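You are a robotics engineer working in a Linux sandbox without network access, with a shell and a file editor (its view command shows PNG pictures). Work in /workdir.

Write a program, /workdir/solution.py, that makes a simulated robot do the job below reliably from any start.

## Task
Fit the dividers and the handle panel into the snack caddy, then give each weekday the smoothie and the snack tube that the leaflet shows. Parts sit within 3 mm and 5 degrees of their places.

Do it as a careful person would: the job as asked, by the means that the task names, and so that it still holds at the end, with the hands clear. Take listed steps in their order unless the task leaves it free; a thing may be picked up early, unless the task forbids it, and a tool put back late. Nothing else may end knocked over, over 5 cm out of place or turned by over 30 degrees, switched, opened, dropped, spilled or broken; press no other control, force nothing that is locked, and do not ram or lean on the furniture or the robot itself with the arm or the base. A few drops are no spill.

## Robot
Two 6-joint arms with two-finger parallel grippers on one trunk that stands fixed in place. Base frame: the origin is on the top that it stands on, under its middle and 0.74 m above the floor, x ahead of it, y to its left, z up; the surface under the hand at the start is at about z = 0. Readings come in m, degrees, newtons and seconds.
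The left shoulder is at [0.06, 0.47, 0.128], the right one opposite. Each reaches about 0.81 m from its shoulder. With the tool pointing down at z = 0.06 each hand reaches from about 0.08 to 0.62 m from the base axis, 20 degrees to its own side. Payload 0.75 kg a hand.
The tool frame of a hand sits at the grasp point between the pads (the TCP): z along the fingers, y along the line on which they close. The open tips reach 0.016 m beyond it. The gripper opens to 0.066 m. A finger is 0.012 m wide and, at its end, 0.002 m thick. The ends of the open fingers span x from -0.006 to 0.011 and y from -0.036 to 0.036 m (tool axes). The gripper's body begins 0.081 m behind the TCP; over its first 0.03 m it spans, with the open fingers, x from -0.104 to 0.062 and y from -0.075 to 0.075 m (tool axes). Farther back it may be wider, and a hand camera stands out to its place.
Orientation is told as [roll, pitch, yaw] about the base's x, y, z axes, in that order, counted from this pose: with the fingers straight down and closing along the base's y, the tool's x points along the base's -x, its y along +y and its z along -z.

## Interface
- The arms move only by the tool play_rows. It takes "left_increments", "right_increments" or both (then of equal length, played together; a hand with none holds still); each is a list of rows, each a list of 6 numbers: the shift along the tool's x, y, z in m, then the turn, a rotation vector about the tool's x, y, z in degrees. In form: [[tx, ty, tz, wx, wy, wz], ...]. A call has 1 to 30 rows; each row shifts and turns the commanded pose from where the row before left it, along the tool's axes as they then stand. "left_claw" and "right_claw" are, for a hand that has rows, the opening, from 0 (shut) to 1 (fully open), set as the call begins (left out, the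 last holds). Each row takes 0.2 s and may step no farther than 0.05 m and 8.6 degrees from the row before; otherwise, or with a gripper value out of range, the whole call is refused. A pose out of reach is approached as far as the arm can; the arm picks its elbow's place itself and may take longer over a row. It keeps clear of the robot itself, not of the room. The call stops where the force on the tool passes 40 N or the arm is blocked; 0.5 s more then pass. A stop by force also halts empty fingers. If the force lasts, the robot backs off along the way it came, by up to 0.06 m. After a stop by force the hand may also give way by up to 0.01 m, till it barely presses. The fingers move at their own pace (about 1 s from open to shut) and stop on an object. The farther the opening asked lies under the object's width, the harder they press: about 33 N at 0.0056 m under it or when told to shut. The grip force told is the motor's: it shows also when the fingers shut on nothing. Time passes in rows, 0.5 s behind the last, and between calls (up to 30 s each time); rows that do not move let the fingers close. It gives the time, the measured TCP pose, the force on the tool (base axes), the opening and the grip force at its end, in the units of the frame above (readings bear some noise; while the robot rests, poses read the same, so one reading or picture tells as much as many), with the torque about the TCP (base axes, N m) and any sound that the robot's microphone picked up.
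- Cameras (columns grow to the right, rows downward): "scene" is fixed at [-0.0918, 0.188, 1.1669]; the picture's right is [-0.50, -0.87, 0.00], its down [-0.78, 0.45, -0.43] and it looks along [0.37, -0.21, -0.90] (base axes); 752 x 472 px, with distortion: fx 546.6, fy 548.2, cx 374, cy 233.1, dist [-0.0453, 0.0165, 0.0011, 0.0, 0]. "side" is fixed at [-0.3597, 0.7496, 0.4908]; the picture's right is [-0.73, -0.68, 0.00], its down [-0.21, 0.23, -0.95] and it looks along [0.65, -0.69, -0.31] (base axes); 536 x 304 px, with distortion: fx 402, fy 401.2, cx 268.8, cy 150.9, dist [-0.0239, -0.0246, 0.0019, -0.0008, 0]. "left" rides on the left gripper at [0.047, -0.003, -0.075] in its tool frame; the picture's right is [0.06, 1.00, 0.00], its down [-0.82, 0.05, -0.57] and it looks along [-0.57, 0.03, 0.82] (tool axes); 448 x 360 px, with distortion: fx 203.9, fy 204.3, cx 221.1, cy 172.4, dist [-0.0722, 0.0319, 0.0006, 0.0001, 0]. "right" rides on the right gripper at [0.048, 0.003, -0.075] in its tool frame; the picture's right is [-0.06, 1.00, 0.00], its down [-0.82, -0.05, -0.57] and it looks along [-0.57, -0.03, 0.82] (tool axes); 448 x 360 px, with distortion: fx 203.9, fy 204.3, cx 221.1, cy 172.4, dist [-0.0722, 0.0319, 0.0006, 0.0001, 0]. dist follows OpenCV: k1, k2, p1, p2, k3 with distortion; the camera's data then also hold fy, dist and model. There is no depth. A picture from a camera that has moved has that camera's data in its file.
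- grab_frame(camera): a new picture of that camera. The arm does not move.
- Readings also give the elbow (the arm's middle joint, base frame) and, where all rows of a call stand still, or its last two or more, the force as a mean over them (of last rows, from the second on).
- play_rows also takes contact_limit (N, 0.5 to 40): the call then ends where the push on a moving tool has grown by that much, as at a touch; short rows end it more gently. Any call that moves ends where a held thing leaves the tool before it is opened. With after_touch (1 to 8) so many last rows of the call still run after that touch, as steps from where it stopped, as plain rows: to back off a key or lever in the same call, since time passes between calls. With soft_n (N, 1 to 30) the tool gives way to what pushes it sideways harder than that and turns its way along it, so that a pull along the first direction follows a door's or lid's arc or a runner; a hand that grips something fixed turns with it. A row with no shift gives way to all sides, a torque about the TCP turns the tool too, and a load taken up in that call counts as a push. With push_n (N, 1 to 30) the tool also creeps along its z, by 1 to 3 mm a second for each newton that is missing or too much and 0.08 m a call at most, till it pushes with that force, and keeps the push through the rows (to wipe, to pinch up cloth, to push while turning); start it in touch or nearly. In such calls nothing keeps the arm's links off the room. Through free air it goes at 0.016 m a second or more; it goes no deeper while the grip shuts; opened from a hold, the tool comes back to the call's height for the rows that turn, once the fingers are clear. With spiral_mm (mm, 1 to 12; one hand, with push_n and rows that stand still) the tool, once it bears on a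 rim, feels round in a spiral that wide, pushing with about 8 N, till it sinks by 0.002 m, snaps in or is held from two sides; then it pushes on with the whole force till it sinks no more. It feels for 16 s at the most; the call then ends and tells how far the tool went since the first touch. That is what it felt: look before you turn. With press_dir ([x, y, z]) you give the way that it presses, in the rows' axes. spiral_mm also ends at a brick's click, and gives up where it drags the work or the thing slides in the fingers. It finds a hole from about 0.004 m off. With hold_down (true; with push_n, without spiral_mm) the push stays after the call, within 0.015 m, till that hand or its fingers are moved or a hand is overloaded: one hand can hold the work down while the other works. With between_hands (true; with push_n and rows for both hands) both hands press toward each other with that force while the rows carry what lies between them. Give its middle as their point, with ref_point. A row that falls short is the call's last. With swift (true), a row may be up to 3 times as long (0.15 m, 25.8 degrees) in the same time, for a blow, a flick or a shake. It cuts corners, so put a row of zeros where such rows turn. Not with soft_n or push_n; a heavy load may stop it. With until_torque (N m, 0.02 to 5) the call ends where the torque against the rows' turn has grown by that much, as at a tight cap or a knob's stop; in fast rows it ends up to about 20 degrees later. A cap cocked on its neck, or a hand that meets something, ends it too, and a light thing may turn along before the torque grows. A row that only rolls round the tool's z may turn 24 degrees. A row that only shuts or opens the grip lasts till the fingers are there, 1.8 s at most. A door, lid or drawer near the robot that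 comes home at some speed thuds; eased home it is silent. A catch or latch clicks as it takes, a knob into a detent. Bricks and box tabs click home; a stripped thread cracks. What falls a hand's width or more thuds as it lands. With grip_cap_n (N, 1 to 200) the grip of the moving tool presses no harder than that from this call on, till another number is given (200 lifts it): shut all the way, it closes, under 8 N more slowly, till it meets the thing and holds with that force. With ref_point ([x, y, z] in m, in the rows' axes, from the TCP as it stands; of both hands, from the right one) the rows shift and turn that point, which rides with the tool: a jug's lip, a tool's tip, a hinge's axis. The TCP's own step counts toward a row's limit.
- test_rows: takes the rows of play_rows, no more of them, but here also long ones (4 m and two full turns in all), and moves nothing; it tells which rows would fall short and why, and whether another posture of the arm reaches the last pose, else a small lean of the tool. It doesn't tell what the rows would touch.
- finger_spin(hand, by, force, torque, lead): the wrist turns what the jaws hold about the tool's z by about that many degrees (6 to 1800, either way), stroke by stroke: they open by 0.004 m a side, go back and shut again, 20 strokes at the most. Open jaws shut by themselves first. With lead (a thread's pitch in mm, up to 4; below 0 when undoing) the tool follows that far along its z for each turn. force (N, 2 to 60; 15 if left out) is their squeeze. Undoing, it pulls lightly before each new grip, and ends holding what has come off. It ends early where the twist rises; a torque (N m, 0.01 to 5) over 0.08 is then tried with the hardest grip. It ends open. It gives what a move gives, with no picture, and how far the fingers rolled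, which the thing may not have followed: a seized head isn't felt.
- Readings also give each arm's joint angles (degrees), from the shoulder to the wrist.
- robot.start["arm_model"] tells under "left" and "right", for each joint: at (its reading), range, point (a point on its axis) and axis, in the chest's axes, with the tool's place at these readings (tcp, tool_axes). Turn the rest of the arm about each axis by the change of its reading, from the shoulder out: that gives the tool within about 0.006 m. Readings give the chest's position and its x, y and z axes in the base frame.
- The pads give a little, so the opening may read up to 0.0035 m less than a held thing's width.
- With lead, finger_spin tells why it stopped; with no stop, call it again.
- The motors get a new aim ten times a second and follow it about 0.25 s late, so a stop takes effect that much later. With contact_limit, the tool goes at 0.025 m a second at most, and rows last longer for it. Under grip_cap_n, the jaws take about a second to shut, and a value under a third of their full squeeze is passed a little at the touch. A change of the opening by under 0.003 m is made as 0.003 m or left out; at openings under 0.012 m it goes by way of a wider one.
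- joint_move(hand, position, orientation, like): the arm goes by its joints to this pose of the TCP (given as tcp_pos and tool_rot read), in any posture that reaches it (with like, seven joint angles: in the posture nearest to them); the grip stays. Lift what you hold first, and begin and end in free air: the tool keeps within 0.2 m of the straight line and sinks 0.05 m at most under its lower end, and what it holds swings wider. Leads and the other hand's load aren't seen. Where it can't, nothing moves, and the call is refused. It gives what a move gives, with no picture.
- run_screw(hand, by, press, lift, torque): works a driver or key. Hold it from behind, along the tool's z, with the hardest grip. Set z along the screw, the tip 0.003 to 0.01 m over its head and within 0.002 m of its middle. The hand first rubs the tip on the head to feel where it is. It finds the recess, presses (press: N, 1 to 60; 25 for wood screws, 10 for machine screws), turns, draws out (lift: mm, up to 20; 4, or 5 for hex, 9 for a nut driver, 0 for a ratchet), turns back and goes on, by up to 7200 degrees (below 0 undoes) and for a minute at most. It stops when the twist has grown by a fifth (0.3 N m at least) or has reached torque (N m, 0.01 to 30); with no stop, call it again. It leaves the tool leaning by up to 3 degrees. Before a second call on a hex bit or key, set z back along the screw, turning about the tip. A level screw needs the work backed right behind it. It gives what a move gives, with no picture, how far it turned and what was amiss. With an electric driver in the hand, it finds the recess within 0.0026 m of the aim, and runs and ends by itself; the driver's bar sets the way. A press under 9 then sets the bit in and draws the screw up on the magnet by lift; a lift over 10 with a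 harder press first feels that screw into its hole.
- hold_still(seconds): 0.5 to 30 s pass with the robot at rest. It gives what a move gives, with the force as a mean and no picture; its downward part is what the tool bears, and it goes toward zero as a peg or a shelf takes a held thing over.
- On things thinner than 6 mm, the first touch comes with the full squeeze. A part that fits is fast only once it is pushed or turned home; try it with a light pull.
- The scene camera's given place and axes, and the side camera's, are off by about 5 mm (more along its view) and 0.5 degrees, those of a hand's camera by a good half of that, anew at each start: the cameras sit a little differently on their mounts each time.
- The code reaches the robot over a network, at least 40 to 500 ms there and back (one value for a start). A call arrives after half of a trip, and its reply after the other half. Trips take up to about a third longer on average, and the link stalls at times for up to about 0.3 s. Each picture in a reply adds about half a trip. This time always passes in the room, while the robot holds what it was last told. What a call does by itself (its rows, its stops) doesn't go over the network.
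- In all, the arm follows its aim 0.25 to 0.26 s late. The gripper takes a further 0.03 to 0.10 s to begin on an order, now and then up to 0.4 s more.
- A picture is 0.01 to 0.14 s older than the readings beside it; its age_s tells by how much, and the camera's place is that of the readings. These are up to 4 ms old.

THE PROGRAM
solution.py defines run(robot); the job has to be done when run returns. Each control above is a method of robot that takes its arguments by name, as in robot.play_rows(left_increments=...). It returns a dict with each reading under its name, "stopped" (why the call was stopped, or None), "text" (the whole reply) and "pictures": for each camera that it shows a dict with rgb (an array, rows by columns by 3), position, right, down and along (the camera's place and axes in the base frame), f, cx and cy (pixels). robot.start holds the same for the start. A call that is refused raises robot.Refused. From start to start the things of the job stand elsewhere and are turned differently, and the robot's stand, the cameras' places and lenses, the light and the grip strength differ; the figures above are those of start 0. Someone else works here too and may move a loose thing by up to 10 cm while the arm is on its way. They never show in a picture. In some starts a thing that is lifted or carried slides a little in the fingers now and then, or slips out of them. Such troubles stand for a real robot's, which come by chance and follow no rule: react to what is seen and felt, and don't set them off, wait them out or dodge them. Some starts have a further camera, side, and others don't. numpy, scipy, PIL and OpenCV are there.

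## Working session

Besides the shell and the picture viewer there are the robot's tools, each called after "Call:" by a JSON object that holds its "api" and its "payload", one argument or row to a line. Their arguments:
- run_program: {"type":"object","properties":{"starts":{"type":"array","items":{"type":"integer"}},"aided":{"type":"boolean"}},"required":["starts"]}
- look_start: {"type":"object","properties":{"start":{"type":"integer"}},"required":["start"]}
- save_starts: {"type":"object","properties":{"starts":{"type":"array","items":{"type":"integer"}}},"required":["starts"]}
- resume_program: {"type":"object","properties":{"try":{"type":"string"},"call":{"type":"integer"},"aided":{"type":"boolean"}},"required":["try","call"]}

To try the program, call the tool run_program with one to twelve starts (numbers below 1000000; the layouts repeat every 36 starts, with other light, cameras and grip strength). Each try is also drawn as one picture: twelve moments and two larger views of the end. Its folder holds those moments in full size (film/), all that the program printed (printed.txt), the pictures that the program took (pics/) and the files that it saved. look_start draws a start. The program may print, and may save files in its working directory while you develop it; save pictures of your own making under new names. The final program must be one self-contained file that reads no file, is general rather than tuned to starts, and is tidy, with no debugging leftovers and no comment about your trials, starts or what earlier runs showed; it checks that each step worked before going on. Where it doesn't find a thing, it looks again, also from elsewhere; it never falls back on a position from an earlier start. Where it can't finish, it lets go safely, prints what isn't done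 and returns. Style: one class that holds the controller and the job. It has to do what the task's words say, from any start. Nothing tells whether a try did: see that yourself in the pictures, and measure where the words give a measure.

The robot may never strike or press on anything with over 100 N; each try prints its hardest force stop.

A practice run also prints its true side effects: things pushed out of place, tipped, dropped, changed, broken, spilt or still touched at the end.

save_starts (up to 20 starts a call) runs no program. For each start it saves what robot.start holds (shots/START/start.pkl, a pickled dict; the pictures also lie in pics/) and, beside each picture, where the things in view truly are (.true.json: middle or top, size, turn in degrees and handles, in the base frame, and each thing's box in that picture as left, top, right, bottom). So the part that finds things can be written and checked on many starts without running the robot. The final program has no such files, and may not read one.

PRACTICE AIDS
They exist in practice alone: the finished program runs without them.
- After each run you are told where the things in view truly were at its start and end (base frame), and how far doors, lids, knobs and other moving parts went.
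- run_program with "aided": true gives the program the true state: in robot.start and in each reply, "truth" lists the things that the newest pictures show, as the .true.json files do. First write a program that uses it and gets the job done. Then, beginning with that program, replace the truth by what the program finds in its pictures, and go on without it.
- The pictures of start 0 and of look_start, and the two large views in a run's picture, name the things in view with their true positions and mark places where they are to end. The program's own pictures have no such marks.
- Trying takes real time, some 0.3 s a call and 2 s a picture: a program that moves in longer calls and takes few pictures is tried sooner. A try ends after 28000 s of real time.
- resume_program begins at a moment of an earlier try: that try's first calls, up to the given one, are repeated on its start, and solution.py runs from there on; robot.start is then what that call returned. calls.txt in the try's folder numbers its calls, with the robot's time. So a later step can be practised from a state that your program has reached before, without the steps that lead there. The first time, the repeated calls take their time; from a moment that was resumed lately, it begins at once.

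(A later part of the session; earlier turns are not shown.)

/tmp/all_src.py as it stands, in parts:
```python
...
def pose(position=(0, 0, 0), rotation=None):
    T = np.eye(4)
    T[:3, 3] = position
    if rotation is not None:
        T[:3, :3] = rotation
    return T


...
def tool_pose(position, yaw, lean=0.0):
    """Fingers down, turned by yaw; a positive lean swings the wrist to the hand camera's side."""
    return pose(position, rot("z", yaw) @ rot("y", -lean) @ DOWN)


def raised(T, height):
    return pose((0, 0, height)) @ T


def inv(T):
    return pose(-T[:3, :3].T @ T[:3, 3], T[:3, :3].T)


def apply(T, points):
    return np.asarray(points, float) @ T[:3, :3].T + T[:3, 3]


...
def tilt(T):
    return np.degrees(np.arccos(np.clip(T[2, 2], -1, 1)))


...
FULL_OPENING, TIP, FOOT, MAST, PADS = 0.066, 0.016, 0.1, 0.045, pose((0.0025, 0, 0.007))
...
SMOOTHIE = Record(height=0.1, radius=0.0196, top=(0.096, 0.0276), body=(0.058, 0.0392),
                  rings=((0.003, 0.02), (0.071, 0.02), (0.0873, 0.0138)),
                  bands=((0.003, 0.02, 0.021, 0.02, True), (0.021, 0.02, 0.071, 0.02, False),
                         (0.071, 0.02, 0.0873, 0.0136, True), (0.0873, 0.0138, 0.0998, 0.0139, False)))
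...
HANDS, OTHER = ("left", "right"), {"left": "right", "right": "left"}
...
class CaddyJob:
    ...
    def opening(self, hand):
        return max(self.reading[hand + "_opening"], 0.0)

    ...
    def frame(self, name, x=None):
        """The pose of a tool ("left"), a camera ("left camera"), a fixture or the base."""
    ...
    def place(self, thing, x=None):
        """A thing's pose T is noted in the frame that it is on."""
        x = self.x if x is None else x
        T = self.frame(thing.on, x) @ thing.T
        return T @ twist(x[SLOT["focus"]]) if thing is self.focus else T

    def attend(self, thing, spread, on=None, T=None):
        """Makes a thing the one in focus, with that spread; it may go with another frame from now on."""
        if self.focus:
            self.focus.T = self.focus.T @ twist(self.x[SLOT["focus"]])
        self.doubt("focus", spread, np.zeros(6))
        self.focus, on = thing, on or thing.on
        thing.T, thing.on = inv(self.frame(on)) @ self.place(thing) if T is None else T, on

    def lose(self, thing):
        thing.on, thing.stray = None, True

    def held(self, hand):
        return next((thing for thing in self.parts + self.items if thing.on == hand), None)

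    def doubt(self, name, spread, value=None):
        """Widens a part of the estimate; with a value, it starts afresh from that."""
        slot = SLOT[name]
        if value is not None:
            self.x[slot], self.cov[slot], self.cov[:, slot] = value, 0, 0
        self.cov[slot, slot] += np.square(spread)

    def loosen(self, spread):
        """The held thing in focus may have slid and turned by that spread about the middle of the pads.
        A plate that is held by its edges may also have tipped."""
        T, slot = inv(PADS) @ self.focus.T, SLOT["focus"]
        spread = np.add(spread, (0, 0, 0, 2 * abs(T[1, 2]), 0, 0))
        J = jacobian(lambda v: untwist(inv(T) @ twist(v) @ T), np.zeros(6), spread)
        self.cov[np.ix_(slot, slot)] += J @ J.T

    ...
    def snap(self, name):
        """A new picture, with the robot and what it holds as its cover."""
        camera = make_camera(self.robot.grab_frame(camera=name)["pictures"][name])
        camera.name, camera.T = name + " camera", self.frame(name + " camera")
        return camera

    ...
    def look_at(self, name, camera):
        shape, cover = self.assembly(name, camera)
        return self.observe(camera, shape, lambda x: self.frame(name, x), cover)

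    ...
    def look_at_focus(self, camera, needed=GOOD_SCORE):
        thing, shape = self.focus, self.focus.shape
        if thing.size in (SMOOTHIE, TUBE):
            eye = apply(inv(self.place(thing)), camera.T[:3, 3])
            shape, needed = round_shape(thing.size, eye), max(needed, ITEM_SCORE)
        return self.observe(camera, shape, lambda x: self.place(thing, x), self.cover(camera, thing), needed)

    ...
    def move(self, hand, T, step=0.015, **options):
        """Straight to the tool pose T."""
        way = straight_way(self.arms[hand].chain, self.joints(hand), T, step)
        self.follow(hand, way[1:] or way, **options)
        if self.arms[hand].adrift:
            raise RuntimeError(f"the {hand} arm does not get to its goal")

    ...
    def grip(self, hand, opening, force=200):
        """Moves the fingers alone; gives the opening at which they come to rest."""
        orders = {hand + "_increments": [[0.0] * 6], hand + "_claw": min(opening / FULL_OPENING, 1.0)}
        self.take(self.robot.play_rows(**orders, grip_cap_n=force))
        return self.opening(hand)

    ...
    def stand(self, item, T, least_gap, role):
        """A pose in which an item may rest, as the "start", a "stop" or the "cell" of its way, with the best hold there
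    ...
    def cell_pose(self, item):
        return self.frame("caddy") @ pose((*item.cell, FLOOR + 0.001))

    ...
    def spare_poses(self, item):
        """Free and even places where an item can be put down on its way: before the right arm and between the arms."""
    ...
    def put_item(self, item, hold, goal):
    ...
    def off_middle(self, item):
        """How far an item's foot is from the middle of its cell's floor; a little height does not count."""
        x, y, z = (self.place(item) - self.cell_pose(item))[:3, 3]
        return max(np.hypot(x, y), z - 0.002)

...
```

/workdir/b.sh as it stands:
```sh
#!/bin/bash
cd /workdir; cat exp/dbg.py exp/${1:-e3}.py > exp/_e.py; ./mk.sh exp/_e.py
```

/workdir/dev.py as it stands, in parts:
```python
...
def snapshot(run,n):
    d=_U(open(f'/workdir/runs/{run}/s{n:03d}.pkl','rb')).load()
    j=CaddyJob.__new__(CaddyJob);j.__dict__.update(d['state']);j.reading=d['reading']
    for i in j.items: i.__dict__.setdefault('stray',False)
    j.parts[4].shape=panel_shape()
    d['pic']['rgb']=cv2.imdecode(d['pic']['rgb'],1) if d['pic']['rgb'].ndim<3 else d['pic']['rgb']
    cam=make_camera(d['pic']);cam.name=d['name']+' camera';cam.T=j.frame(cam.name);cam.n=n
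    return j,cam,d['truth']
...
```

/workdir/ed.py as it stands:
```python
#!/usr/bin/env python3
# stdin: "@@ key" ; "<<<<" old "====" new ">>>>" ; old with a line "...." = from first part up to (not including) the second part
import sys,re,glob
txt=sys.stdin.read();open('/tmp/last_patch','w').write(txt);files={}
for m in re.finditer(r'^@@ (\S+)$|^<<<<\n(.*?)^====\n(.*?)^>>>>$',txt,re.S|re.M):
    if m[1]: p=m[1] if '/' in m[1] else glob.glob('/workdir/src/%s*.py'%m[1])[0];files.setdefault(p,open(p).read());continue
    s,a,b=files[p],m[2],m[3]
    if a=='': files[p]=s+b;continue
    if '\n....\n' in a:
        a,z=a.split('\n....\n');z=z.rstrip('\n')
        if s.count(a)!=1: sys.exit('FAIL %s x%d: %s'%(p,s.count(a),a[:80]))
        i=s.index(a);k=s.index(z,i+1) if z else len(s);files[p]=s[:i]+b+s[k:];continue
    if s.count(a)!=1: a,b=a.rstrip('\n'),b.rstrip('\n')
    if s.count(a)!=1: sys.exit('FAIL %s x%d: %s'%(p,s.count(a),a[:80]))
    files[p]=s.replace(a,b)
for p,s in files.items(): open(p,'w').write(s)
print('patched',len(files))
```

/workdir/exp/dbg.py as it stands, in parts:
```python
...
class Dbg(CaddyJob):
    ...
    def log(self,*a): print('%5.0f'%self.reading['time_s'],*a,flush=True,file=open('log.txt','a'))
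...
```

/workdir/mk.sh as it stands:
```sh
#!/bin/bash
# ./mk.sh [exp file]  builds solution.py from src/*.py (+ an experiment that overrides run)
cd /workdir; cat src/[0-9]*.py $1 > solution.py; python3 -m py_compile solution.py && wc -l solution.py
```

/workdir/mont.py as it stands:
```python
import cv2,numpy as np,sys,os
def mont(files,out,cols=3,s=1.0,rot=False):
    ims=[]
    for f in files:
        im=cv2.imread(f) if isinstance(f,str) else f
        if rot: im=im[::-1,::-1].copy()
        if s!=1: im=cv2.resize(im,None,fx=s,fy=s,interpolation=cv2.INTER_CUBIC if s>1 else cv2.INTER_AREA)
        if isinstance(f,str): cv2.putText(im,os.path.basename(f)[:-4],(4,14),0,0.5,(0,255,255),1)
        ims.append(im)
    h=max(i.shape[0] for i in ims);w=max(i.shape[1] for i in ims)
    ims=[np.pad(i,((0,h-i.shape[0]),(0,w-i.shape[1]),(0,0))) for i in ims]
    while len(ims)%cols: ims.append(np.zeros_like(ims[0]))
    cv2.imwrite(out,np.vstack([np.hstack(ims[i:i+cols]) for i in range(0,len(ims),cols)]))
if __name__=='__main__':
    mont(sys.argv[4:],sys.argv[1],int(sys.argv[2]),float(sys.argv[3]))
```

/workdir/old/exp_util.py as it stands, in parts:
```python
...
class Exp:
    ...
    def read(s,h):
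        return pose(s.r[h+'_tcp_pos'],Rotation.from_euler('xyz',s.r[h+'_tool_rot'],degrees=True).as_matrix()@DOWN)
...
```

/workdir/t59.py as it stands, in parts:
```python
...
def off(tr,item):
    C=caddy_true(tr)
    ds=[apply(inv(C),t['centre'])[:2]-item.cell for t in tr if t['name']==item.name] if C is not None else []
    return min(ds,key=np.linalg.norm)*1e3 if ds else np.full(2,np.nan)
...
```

View /workdir/v/a.png

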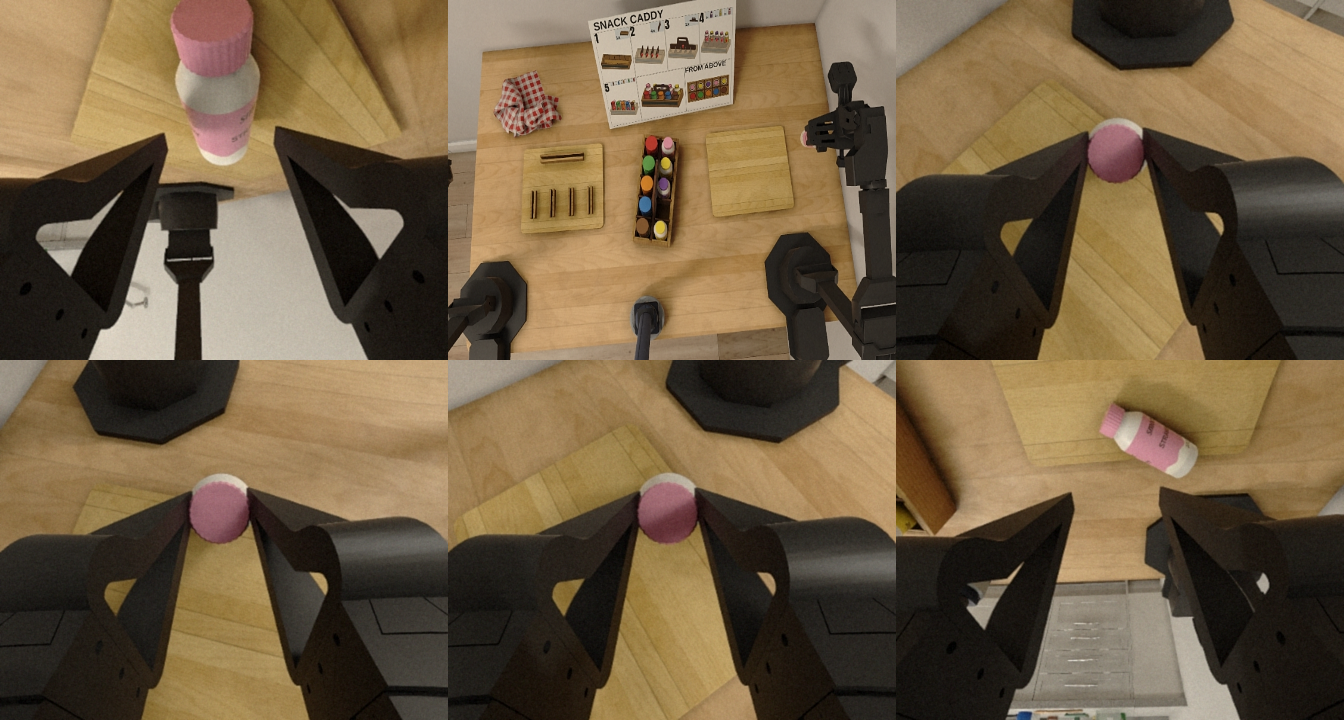

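```bash
cd /workdir && cat dev.py | head -60; cat t59.py | head -20; cat > t69.py <<'E'
exec(open("t59.py").read().split("if __name__")[0])
np.set_printoptions(precision=1,suppress=True)
for run,n in (('031_start108',189),('031_start109',127),('031_start109',137),('033_start588045',159),('033_start588045',169),('033_start78030',124),('033_start904589',173)):
    j,cam,tr=snapshot(run,n);it=j.focus;end=snapshot(run,n+1)[2]
    j.doubt("caddy", (0.001, 0.001, 0.5));j.look_at('caddy',cam)
    a=j.look_at_focus(cam)
    j.doubt('focus',(0.002,0.002,0.002,2,2,0))
    b=j.look_at_focus(cam)
    P=inv(j.cell_pose(it))@j.place(it)
    print(run,n,it.name,it.hold.grip.lean,bool(a),b and (round(b.score,2),round(b.support)),P[:3,3]*1e3,'mid',apply(P,(0,0,it.size.height/2))[:2]*1e3,'tilt %.1f'%tilt(P),'true',off(tr,it),'next',off(end,it))
E
python3 t69.py
```

```text
import os;os.environ["OMP_NUM_THREADS"]="1";os.environ["OPENBLAS_NUM_THREADS"]="1"
import glob
_S=os.environ.get('SRC','src');_F='/tmp/all_%s.py'%_S.replace('/','_');_T=''.join(open(f).read() for f in sorted(glob.glob('/workdir/%s/[0-8]*.py'%_S)))
open(_F,'w').write(_T);exec(compile(_T,_F,'exec'))
import pickle,json,time,sys
from mont import mont
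cv2.setNumThreads(1)
np.set_printoptions(precision=3,suppress=True,linewidth=200)
def canvas(cam,s=1.0,gamma=0.8):
    im=np.clip((cam.rgb[...,::-1]/255.)**gamma*255,0,255).astype(np.uint8)
    return cv2.resize(im,None,fx=s,fy=s,interpolation=cv2.INTER_CUBIC)
def show(sights,x,s=1.0,im=None):
    cam=sights[0].camera
    if im is None: im=canvas(cam,s)
    for si in sights:
        if si.camera is not cam: continue
        sample_edges(si,x);o,st=colour_steps(cam,si.pixels,si.normals,si.polarity,3)
        for p,m in zip(si.pixels,(st*np.exp(-0.5*(o/0.9)**2)).max(1)):
            cv2.circle(im,tuple((((p+0.5)*s-0.5)*8).astype(int)),6 if s<2 else 8,(0,255,0) if m>0.4 else (0,0,255),-1,cv2.LINE_AA,3)
    return im
def readpose(r,h): return pose(r[h+'_tcp_pos'],Rotation.from_euler('xyz',r[h+'_tool_rot'],degrees=True).as_matrix()@DOWN)
def start(s): return pickle.load(open(f'/workdir/shots/{s}/start.pkl','rb'))
def truth(s): return json.load(open(f'/workdir/shots/{s}/pics/000_scene.true.json'))['things']
class _U(pickle.Unpickler):
    def find_class(s,m,n): return globals()[n] if m in('__main__','<run_path>') else super().find_class(m,n)
def snapshot(run,n):
    d=_U(open(f'/workdir/runs/{run}/s{n:03d}.pkl','rb')).load()
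    j=CaddyJob.__new__(CaddyJob);j.__dict__.update(d['state']);j.reading=d['reading']
    for i in j.items: i.__dict__.setdefault('stray',False)
    j.parts[4].shape=panel_shape()
    d['pic']['rgb']=cv2.imdecode(d['pic']['rgb'],1) if d['pic']['rgb'].ndim<3 else d['pic']['rgb']
    cam=make_camera(d['pic']);cam.name=d['name']+' camera';cam.T=j.frame(cam.name);cam.n=n
    return j,cam,d['truth']
def stream(f):
    F=open(f,'rb')
    while 1:
        try: yield pickle.load(F)
        except EOFError: return
# item offsets: right after release (truth, seen) and at the end (truth)
exec(open("dev.py").read())
import re
def caddy_true(tr):
    cad=[t for t in tr if 'caddy' in t['name']]
    if not cad: return None
    cad=cad[0];c=np.array(cad['centre'][:2]);yaw=cad['yaw'];C=inv(flat_pose(*c,yaw))
    A=[(1/.3,0,0),(0,1/.3,0),(0,0,1/.3)];b=[0,0,0]
    for t in tr:
        p=apply(C,t['centre'])*1e3
        if t['name']=='divider' and abs(p[1])<3:
            g=min(GROOVES,key=lambda g:abs(g*1e3-p[0]))*1e3
            A+=[(1/.4,0,0),(0,1/.45,np.radians(g)/.45),(0,0,1/.45)];b+=[(p[0]-g)/.4,p[1]/.45,wrap(t['yaw']-yaw,90)/.45]
        if t['name']=='handle panel' and abs(p[1])<3: A+=[(0,1/.38,0),(0,0,1/.32)];b+=[p[1]/.38,wrap(t['yaw']-yaw,90)/.32]
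    v=np.linalg.lstsq(np.array(A),np.array(b),rcond=None)[0]
    return flat_pose(*(c+v[:2]/1e3),yaw+v[2])
def off(tr,item):
    C=caddy_true(tr)
    ds=[apply(inv(C),t['centre'])[:2]-item.cell for t in tr if t['name']==item.name] if C is not None else []
    return min(ds,key=np.linalg.norm)*1e3 if ds else np.full(2,np.nan)
031_start108 189 apricot tube 30 False (np.float64(0.86), 83) [0.2 1.2 0.4] mid [-0.5 -0.2] tilt 2.2 true [-1.   0.7] next [-1.   0.7]
031_start109 127 pistachio tube 10 False None [ 0.  0. -2.] mid [0. 0.] tilt 0.0 true [ 1. -0.] next [ 1. -0.]
031_start109 137 cashew tube 10 False None [ 0.  0. -2.] mid [0. 0.] tilt 0.0 true [ 0.6 -0.9] next [ 0.6 -0.9]
033_start588045 159 cashew tube 10 False (np.float64(0.8), 69) [-0.7  1.   0.5] mid [-0.1  0.4] tilt 1.2 true [0.  0.9] next [0.  0.9]
033_start588045 169 raisin tube 20 False (np.float64(0.82), 71) [-0.1 -0.   0.9] mid [-0.9 -0. ] tilt 1.2 true [0.  1.3] next [0.  1.3]
033_start78030 124 pistachio tube 10 False None [ 0.  0. -2.] mid [0. 0.] tilt 0.0 true [0.7 0.1] next [0.7 0.1]
033_start904589 173 apricot tube 10 False (np.float64(0.85), 74) [5.  2.6 0.7] mid [2.9 1.7] tilt 3.2 true [3.6 2.1] next [5.5 2.5]
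```

```bash
cd /workdir && cat > t70.py <<'E'
exec(open("dev.py").read())
np.set_printoptions(precision=1,suppress=True)
for n in (171,174,177):
  for lean in range(-60,31,10):
    j,cam,tr=snapshot('033_start142688',n);it=j.focus;T=j.frame('right')
    t=min([t for t in tr if t['name']==it.name],key=lambda t:np.linalg.norm(t['centre']-T[:3,3]))
    j.attend(it,np.zeros(6),T=PADS@inv(tool_pose((0,0,SMOOTHIE.top[0]),0,lean)));j.loosen((0.004,0.0002,0.004,0.3,5,0.3))
    f=j.look_at_focus(cam);P=j.place(it)
    print(n,lean,f and (round(float(f.score),2),round(f.support)),'true',apply(inv(T),t['centre'])*1e3,t['tilt'],'est',apply(inv(j.frame('right'))@P,(0,0,.05))*1e3,round(tilt(P)))
E
python3 t70.py; sed -n 1,60p src/60_parts.py >/dev/null; grep -n "taken" src/*.py
```

```text
171 -60 None true [-21.4   1.9  47.2] 26 est [-37.3   0.   30. ] 8
171 -50 None true [-21.4   1.9  47.2] 26 est [-32.7   0.   36.6] 2
171 -40 (0.83, 44) true [-21.4   1.9  47.2] 26 est [-21.6  -0.1  49.1] 26
171 -30 (0.83, 43) true [-21.4   1.9  47.2] 26 est [-21.5  -0.1  49. ] 26
171 -20 (0.84, 44) true [-21.4   1.9  47.2] 26 est [-21.4  -0.1  49.1] 26
171 -10 (0.83, 44) true [-21.4   1.9  47.2] 26 est [-21.4  -0.1  49.3] 26
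171 0 None true [-21.4   1.9  47.2] 26 est [ 2.5  0.  53. ] 52
171 10 None true [-21.4   1.9  47.2] 26 est [10.5  0.  52.3] 62
171 20 None true [-21.4   1.9  47.2] 26 est [18.2  0.  50.2] 72
171 30 None true [-21.4   1.9  47.2] 26 est [25.5  0.  46.8] 82
174 -60 None true [-16.4   2.   45.1] 28 est [-37.3   0.   30. ] 8
174 -50 (0.59, 38) true [-16.4   2.   45.1] 28 est [-29.1  -0.   36.9] 10
174 -40 (0.59, 35) true [-16.4   2.   45.1] 28 est [-27.5   0.   38.2] 13
174 -30 (0.79, 42) true [-16.4   2.   45.1] 28 est [-17.   -0.   45.5] 28
174 -20 (0.79, 43) true [-16.4   2.   45.1] 28 est [-16.9   0.   45.6] 28
174 -10 (0.77, 41) true [-16.4   2.   45.1] 28 est [-16.8   0.   45.8] 29
174 0 None true [-16.4   2.   45.1] 28 est [ 2.5  0.  53. ] 52
174 10 None true [-16.4   2.   45.1] 28 est [10.5  0.  52.3] 62
174 20 None true [-16.4   2.   45.1] 28 est [18.2 -0.  50.2] 72
174 30 None true [-16.4   2.   45.1] 28 est [25.5 -0.  46.8] 82
177 -60 None true [-16.7   1.6  43.3] 30 est [-37.3   0.   30. ] 8
177 -50 None true [-16.7   1.6  43.3] 30 est [-32.7   0.   36.6] 2
177 -40 (0.63, 37) true [-16.7   1.6  43.3] 30 est [-26.6   0.   39.2] 15
177 -30 (0.82, 46) true [-16.7   1.6  43.3] 30 est [-16.    0.   45.5] 29
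177 -20 (0.82, 47) true [-16.7   1.6  43.3] 30 est [-15.9  -0.   45.7] 30
177 -10 (0.82, 47) true [-16.7   1.6  43.3] 30 est [-15.8  -0.   45.9] 30
177 0 None true [-16.7   1.6  43.3] 30 est [ 2.5  0.  53. ] 52
177 10 None true [-16.7   1.6  43.3] 30 est [10.5  0.  52.3] 62
177 20 None true [-16.7   1.6  43.3] 30 est [18.2  0.  50.2] 72
177 30 None true [-16.7   1.6  43.3] 30 est [25.5  0.  46.8] 82
src/50_robot.py:252:        shares, offers, taken = colour_shares(camera.channels - self.white[camera.name]), [], []
src/50_robot.py:259:            if offer.worth > 0.75 and not any(clash(offer, other) for other in taken):
src/50_robot.py:264:                taken.append(offer)
src/50_robot.py:265:        return [offer.item for offer in taken]
src/50_robot.py:454:        thing.taken = Record(width=self.opening(hand), force=force, grip=grip, on=thing.on, T=thing.T)
src/50_robot.py:481:        self.grip(hand, opening, self.focus.taken.force)
src/50_robot.py:487:        taken = self.held(hand).taken
src/50_robot.py:488:        self.attend(self.held(hand), np.zeros(6), T=inv(taken.grip))
src/50_robot.py:489:        self.set_down(hand, taken.on, taken.T, taken.width + 0.012)
src/60_parts.py:83:        taken, shoulder = [other.T[0, 3] for other in self.contents()], self.arms["right"].chain.shoulder
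src/60_parts.py:84:        seats = [seat for seat in SEATS[:4] if all(abs(seat[0, 3] - x) > 0.01 for x in taken)]
src/60_parts.py:93:        """The hands and grips by which a part is held or may be taken."""
src/60_parts.py:95:            return [(part.on, part.taken.grip)]
src/80_job.py:85:            if thing and self.grip(hand, 0, thing.taken.force) < 0.4 * thing.taken.width:
```

```bash
cd /workdir && cp -r src old/src_ctx11a && ./ed.py <<'E'
@@ 50
<<<<
        if self.held(hand) and self.opening(hand) < EMPTY:
            raise RuntimeError(f"the {self.held(hand).name} has slipped out")
====
        if self.held(hand) and self.opening(hand) < max(EMPTY, self.held(hand).taken.width - SLID):
            raise RuntimeError(f"the {self.held(hand).name} has slipped")
>>>>
<<<<
GOOD_SCORE, ITEM_SCORE, SURE_SCORE, EMPTY, GENTLE = 0.45, 0.54, 0.58, 0.0012, 14
====
GOOD_SCORE, ITEM_SCORE, SURE_SCORE, EMPTY, SLID, GENTLE = 0.45, 0.54, 0.58, 0.0012, 0.004, 14
>>>>
@@ 70
<<<<
    def stand_item(self, item, hold):
====
    def rests_aside(self, item, camera):
        """Whether a picture shows that the item in focus stands or leans beside the middle of its cell."""
        self.doubt("caddy", (0.001, 0.001, 0.5))
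        for leeway in (np.zeros(6), (0.002, 0.002, 0.002, 2, 2, 0)) if self.look_at("caddy", camera) else ():
            self.doubt("focus", leeway)
            if self.look_at_focus(camera):
                return self.off_middle(item) > 0.002
        return False

    def stand_item(self, item, hold):
>>>>
<<<<
            camera = self.snap(hand)
            self.doubt("caddy", (0.001, 0.001, 0.5))
            if not (self.look_at("caddy", camera) and self.look_at_focus(camera)) or self.off_middle(item) < 0.002:
                break
        self.attend(item, np.zeros(6))
        self.move(hand, raised(self.frame(hand), 0.05), 0.01, free=False)
====
            if not self.rests_aside(item, self.snap(hand)):
                break
        self.attend(item, np.zeros(6))
        self.move(hand, raised(self.frame(hand), 0.05), 0.01, free=False)

    def stand_by_cap(self, item, hand):
        """Stands up a smoothie that has slid till the fingers hold it by its cap; a picture shows how it leans."""
        camera, height = self.snap(hand), np.interp(self.opening(hand), (0.027, 0.04), (SMOOTHIE.top[0], 0.07))
        for lean in sorted((-30, -10, 10, 30), key=lambda lean: -abs(lean - item.hold.grip.lean)):
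            self.attend(item, np.zeros(6), T=PADS @ inv(tool_pose((0, 0, height), 0, lean)))
            self.loosen((0.004, 0.0002, 0.004, 0.3, 5, 0.3))
            if self.look_at_focus(camera, 0.7):
                break
        for stop in (self.stand(item, T, 0.003, "stop") for T in self.spare_poses(item)):
            if (hand, lean) in stop.holds:
                item.hold = stop.holds[hand, lean]
                self.put_item(item, item.hold, stop)
                return
>>>>
@@ 80
<<<<
        """Feels whether each hand still has its load; an empty one opens."""
....
            if not self.held(hand):
====
        """Feels whether each hand still has its load as it was taken; an empty one opens."""
        for hand in HANDS:
            thing = self.held(hand)
            if thing and self.grip(hand, 0, thing.taken.force) < 0.4 * thing.taken.width:
                self.lose(thing)
            elif thing and self.opening(hand) < thing.taken.width - 0.8 * SLID:
                thing.taken.width = self.opening(hand)
                if thing.size is SMOOTHIE:
                    self.stand_by_cap(thing, hand)
>>>>
E
cat exp/e3.py; cat exp/e6.py; grep -n "size is\|size in" src/*.py; for r in runs/031_* runs/033_*; do awk '/grip (left|right) +\[ *0 /{w=$(NF-1)*1000;h=$3;next} /grip /{if($3==h)w=0} w&&$2=="go"&&$3==h{o=substr($NF,2)+0; if(w-o>1.5)print FILENAME,$1,w,o}' $r/log.txt; done | head -30
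```

```text
patched 3

def caddy_true(tr):
    cad=[t for t in tr if 'caddy' in t['name']]
    if not cad: return None
    cad=cad[0];c=np.array(cad['centre'][:2]);yaw=cad['yaw'];C=inv(flat_pose(*c,yaw))
    A=[(1/.3,0,0),(0,1/.3,0),(0,0,1/.3)];b=[0,0,0]
    for t in tr:
        p=apply(C,t['centre'])*1e3
        if t['name']=='divider' and abs(p[1])<3:
            g=min(GROOVES,key=lambda g:abs(g*1e3-p[0]))*1e3
            A+=[(1/.4,0,0),(0,1/.45,np.radians(g)/.45),(0,0,1/.45)];b+=[(p[0]-g)/.4,p[1]/.45,wrap(t['yaw']-yaw,90)/.45]
        if t['name']=='handle panel' and abs(p[1])<3: A+=[(0,1/.38,0),(0,0,1/.32)];b+=[p[1]/.38,wrap(t['yaw']-yaw,90)/.32]
    v=np.linalg.lstsq(np.array(A),np.array(b),rcond=None)[0]
    return flat_pose(*(c+v[:2]/1e3),yaw+v[2])
def verdict(tr):
    C=inv(caddy_true(tr));bad=[];worst=0
    want={n:[] for n in KINDS}
    for x,a,b in zip((-.1,-.05,0,.05,.1),('strawberry','mango','blueberry','strawberry','mango'),('raisin','pistachio','apricot','cashew','almond')):
        want[a+' smoothie'].append((x,.026,.0565));want[b+' tube'].append((x,-.026,.0475))
    want['divider']=[(x,0,.031) for x in GROOVES];want['handle panel']=[(0,0,.069)];n=0
    for t in tr:
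        if t['name'] in want:
            n+=1;p=apply(C,t['centre']);d=min((p-w for w in want[t['name']]),key=np.linalg.norm)
            if np.linalg.norm(d)>0.003 or t['tilt']>5: bad.append('%s %.1f/%d'%(t['name'][:3],np.linalg.norm(d)*1e3,t['tilt']))
            else: worst=max(worst,np.linalg.norm(d))
    return ('OK' if not bad and n==15 else 'BAD %d '%n+'; '.join(bad))+' worst %.1f'%(worst*1e3)
def run(robot):
    j=Dbg(robot)
    try: j.run()
    except Exception: j.log(traceback.format_exc());print(traceback.format_exc()[-600:])
    j.snap('scene');v=verdict(j.truth) if j.truth else ''
    j.log('END cpu %.0f'%time.process_time(),v);print(v)

def verdict(tr):
    cad=[t for t in tr if 'caddy' in t['name']][0];C=inv(flat_pose(*cad['centre'][:2],cad['yaw']));bad=[];worst=0
    want={n:[] for n in KINDS}
    for x,a,b in zip((-.1,-.05,0,.05,.1),('strawberry','mango','blueberry','strawberry','mango'),('raisin','pistachio','apricot','cashew','almond')):
        want[a+' smoothie'].append((x,.026,.0565));want[b+' tube'].append((x,-.026,.0475))
    want['divider']=[(x,0,.031) for x in GROOVES];want['handle panel']=[(0,0,.069)];n=0
    for t in tr:
        if t['name'] in want:
            n+=1;p=apply(C,t['centre']);d=min((p-w for w in want[t['name']]),key=np.linalg.norm)
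            if np.linalg.norm(d)>(0.003 if t['name'] in('divider','handle panel') else 0.008) or t['tilt']>5: bad.append('%s %d/%d'%(t['name'][:3],np.linalg.norm(d)*1e3,t['tilt']))
            else: worst=max(worst,np.linalg.norm(d))
    return ('OK' if not bad and n==15 else 'BAD %d '%n+'; '.join(bad))+' worst %.1f'%(worst*1e3)
class Drop(Dbg):
    def insert_item(self,item,hand,spin):
        rng=self.__dict__.setdefault('rng',np.random.default_rng(int(abs(self.home[0])*1e6)))
        if getattr(item,'dropped',0) or rng.random()<0.3: item.dropped=1;return super().insert_item(item,hand,spin)
        item.dropped=1
        if self.focus is not item: self.attend(item,np.zeros(6))
        off=rng.uniform(-1,1,2)*rng.choice([0.008,0.03,0.03]);h=rng.choice([0.14,0.14,0.18])
        self.travel(hand,forward(self.arms[hand].chain,self.way_down(hand,self.over(hand,self.cell_pose(item)@pose((*off,0))@spin,DEPTH+0.01),h-0.065)[0]))
        self.grip(hand,0.05);self.take(self.robot.hold_still(seconds=1));self.grip(hand,0,14)
        self.snap(hand);tr=self.truth;self.snap('scene');C=inv(self.frame('caddy'))
        d=[(_mm(apply(C,t['centre'])).round().tolist(),t['tilt']) for t in (self.truth if any(t['name']==item.name for t in self.truth) else tr) if t['name']==item.name]
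        self.log('DROP',item.name,_mm(item.cell),_mm(off),h,d);print('DROP',item.name[:3],_mm(item.cell),d)
        raise RuntimeError('')
def run(robot):
    j=Drop(robot)
    try: j.run()
    except Exception: j.log(traceback.format_exc());print(traceback.format_exc()[-600:])
    j.snap('scene');v=verdict(j.truth) if j.truth else ''
    j.log('END cpu %.0f'%time.process_time(),v);print(v)
src/20_models.py:184:    x, depth, leans = (0, 0.008, (0, 10, 20, 30)) if size is PANEL else (-0.012, 0.02, (10, 20, 30))
src/50_robot.py:245:        if thing.size in (SMOOTHIE, TUBE):
src/60_parts.py:81:        if part.size is PANEL:
src/60_parts.py:165:        if part.size is not PANEL or not any(sightings):
src/80_job.py:89:                if thing.size is SMOOTHIE:
runs/031_start108/log.txt 435 27.1 9.5
runs/031_start108/log.txt 484 36.1 15.2
runs/031_start108/log.txt 770 36.1 12.8
runs/031_start108/log.txt 830 35 21.8
runs/031_start109/log.txt 423 27.1 0
runs/031_start111/log.txt 574 36 18.9
runs/033_start142688/log.txt 735 37.7 32
runs/033_start142688/log.txt 739 31.6 27
runs/033_start533831/log.txt 675 37.8 0
runs/033_start560688/log.txt 898 35.9 0.2
runs/033_start588045/log.txt 458 27 4.5
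runs/033_start675051/log.txt 309 27.4 0
runs/033_start675051/log.txt 391 27.1 0
```

```bash
cd /workdir && python3 - <<'E'
s=open('exp/e3.py').read()
s=s.replace("def run(robot):\n    j=Dbg(robot)","""class Fake(Dbg):
    faked=0
    def put_item(self,item,hold,goal):
        if item.size is SMOOTHIE and goal.role=='cell' and not self.faked and sum(i.on=='caddy' for i in self.items)>=2:
            self.faked=1;item.taken.width=0.038;self.attend(item,np.zeros(6),T=item.T@pose((0,0,0.038)));self.log('FAKE',hold.grip.lean)
            self.move(hold.hand,raised(self.frame(hold.hand),0.05))
        return super().put_item(item,hold,goal)
def run(robot):
    j=Fake(robot)""")
open('exp/e9.py','w').write(s)
E
./b.sh e9; python3 lint.py; awk 'length>120' src/*.py
```

```text
2433 solution.py
unused top ['_overlay', 'run', 're']
CaddyJob unused methods ['__init__']
unknown self set()
Dbg unused methods []
unknown self {'arms', 'place', 'frame', 'reading', 'focus', 'items', 'cell_pose', 'x', '__dict__', 'home', 'joints', 'opening'}
Fake unused methods []
unknown self {'log', 'frame', 'move', 'attend', 'items'}
persist undefined {'trouble'} unused set() shadows set()
run undefined {'trouble'} unused set() shadows set()
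snap undefined {'R'} unused {'s', 'grab_frame', 'camera'} shadows set()
observe undefined set() unused set() shadows {'search'}
persist undefined {'e'} unused set() shadows set()
```

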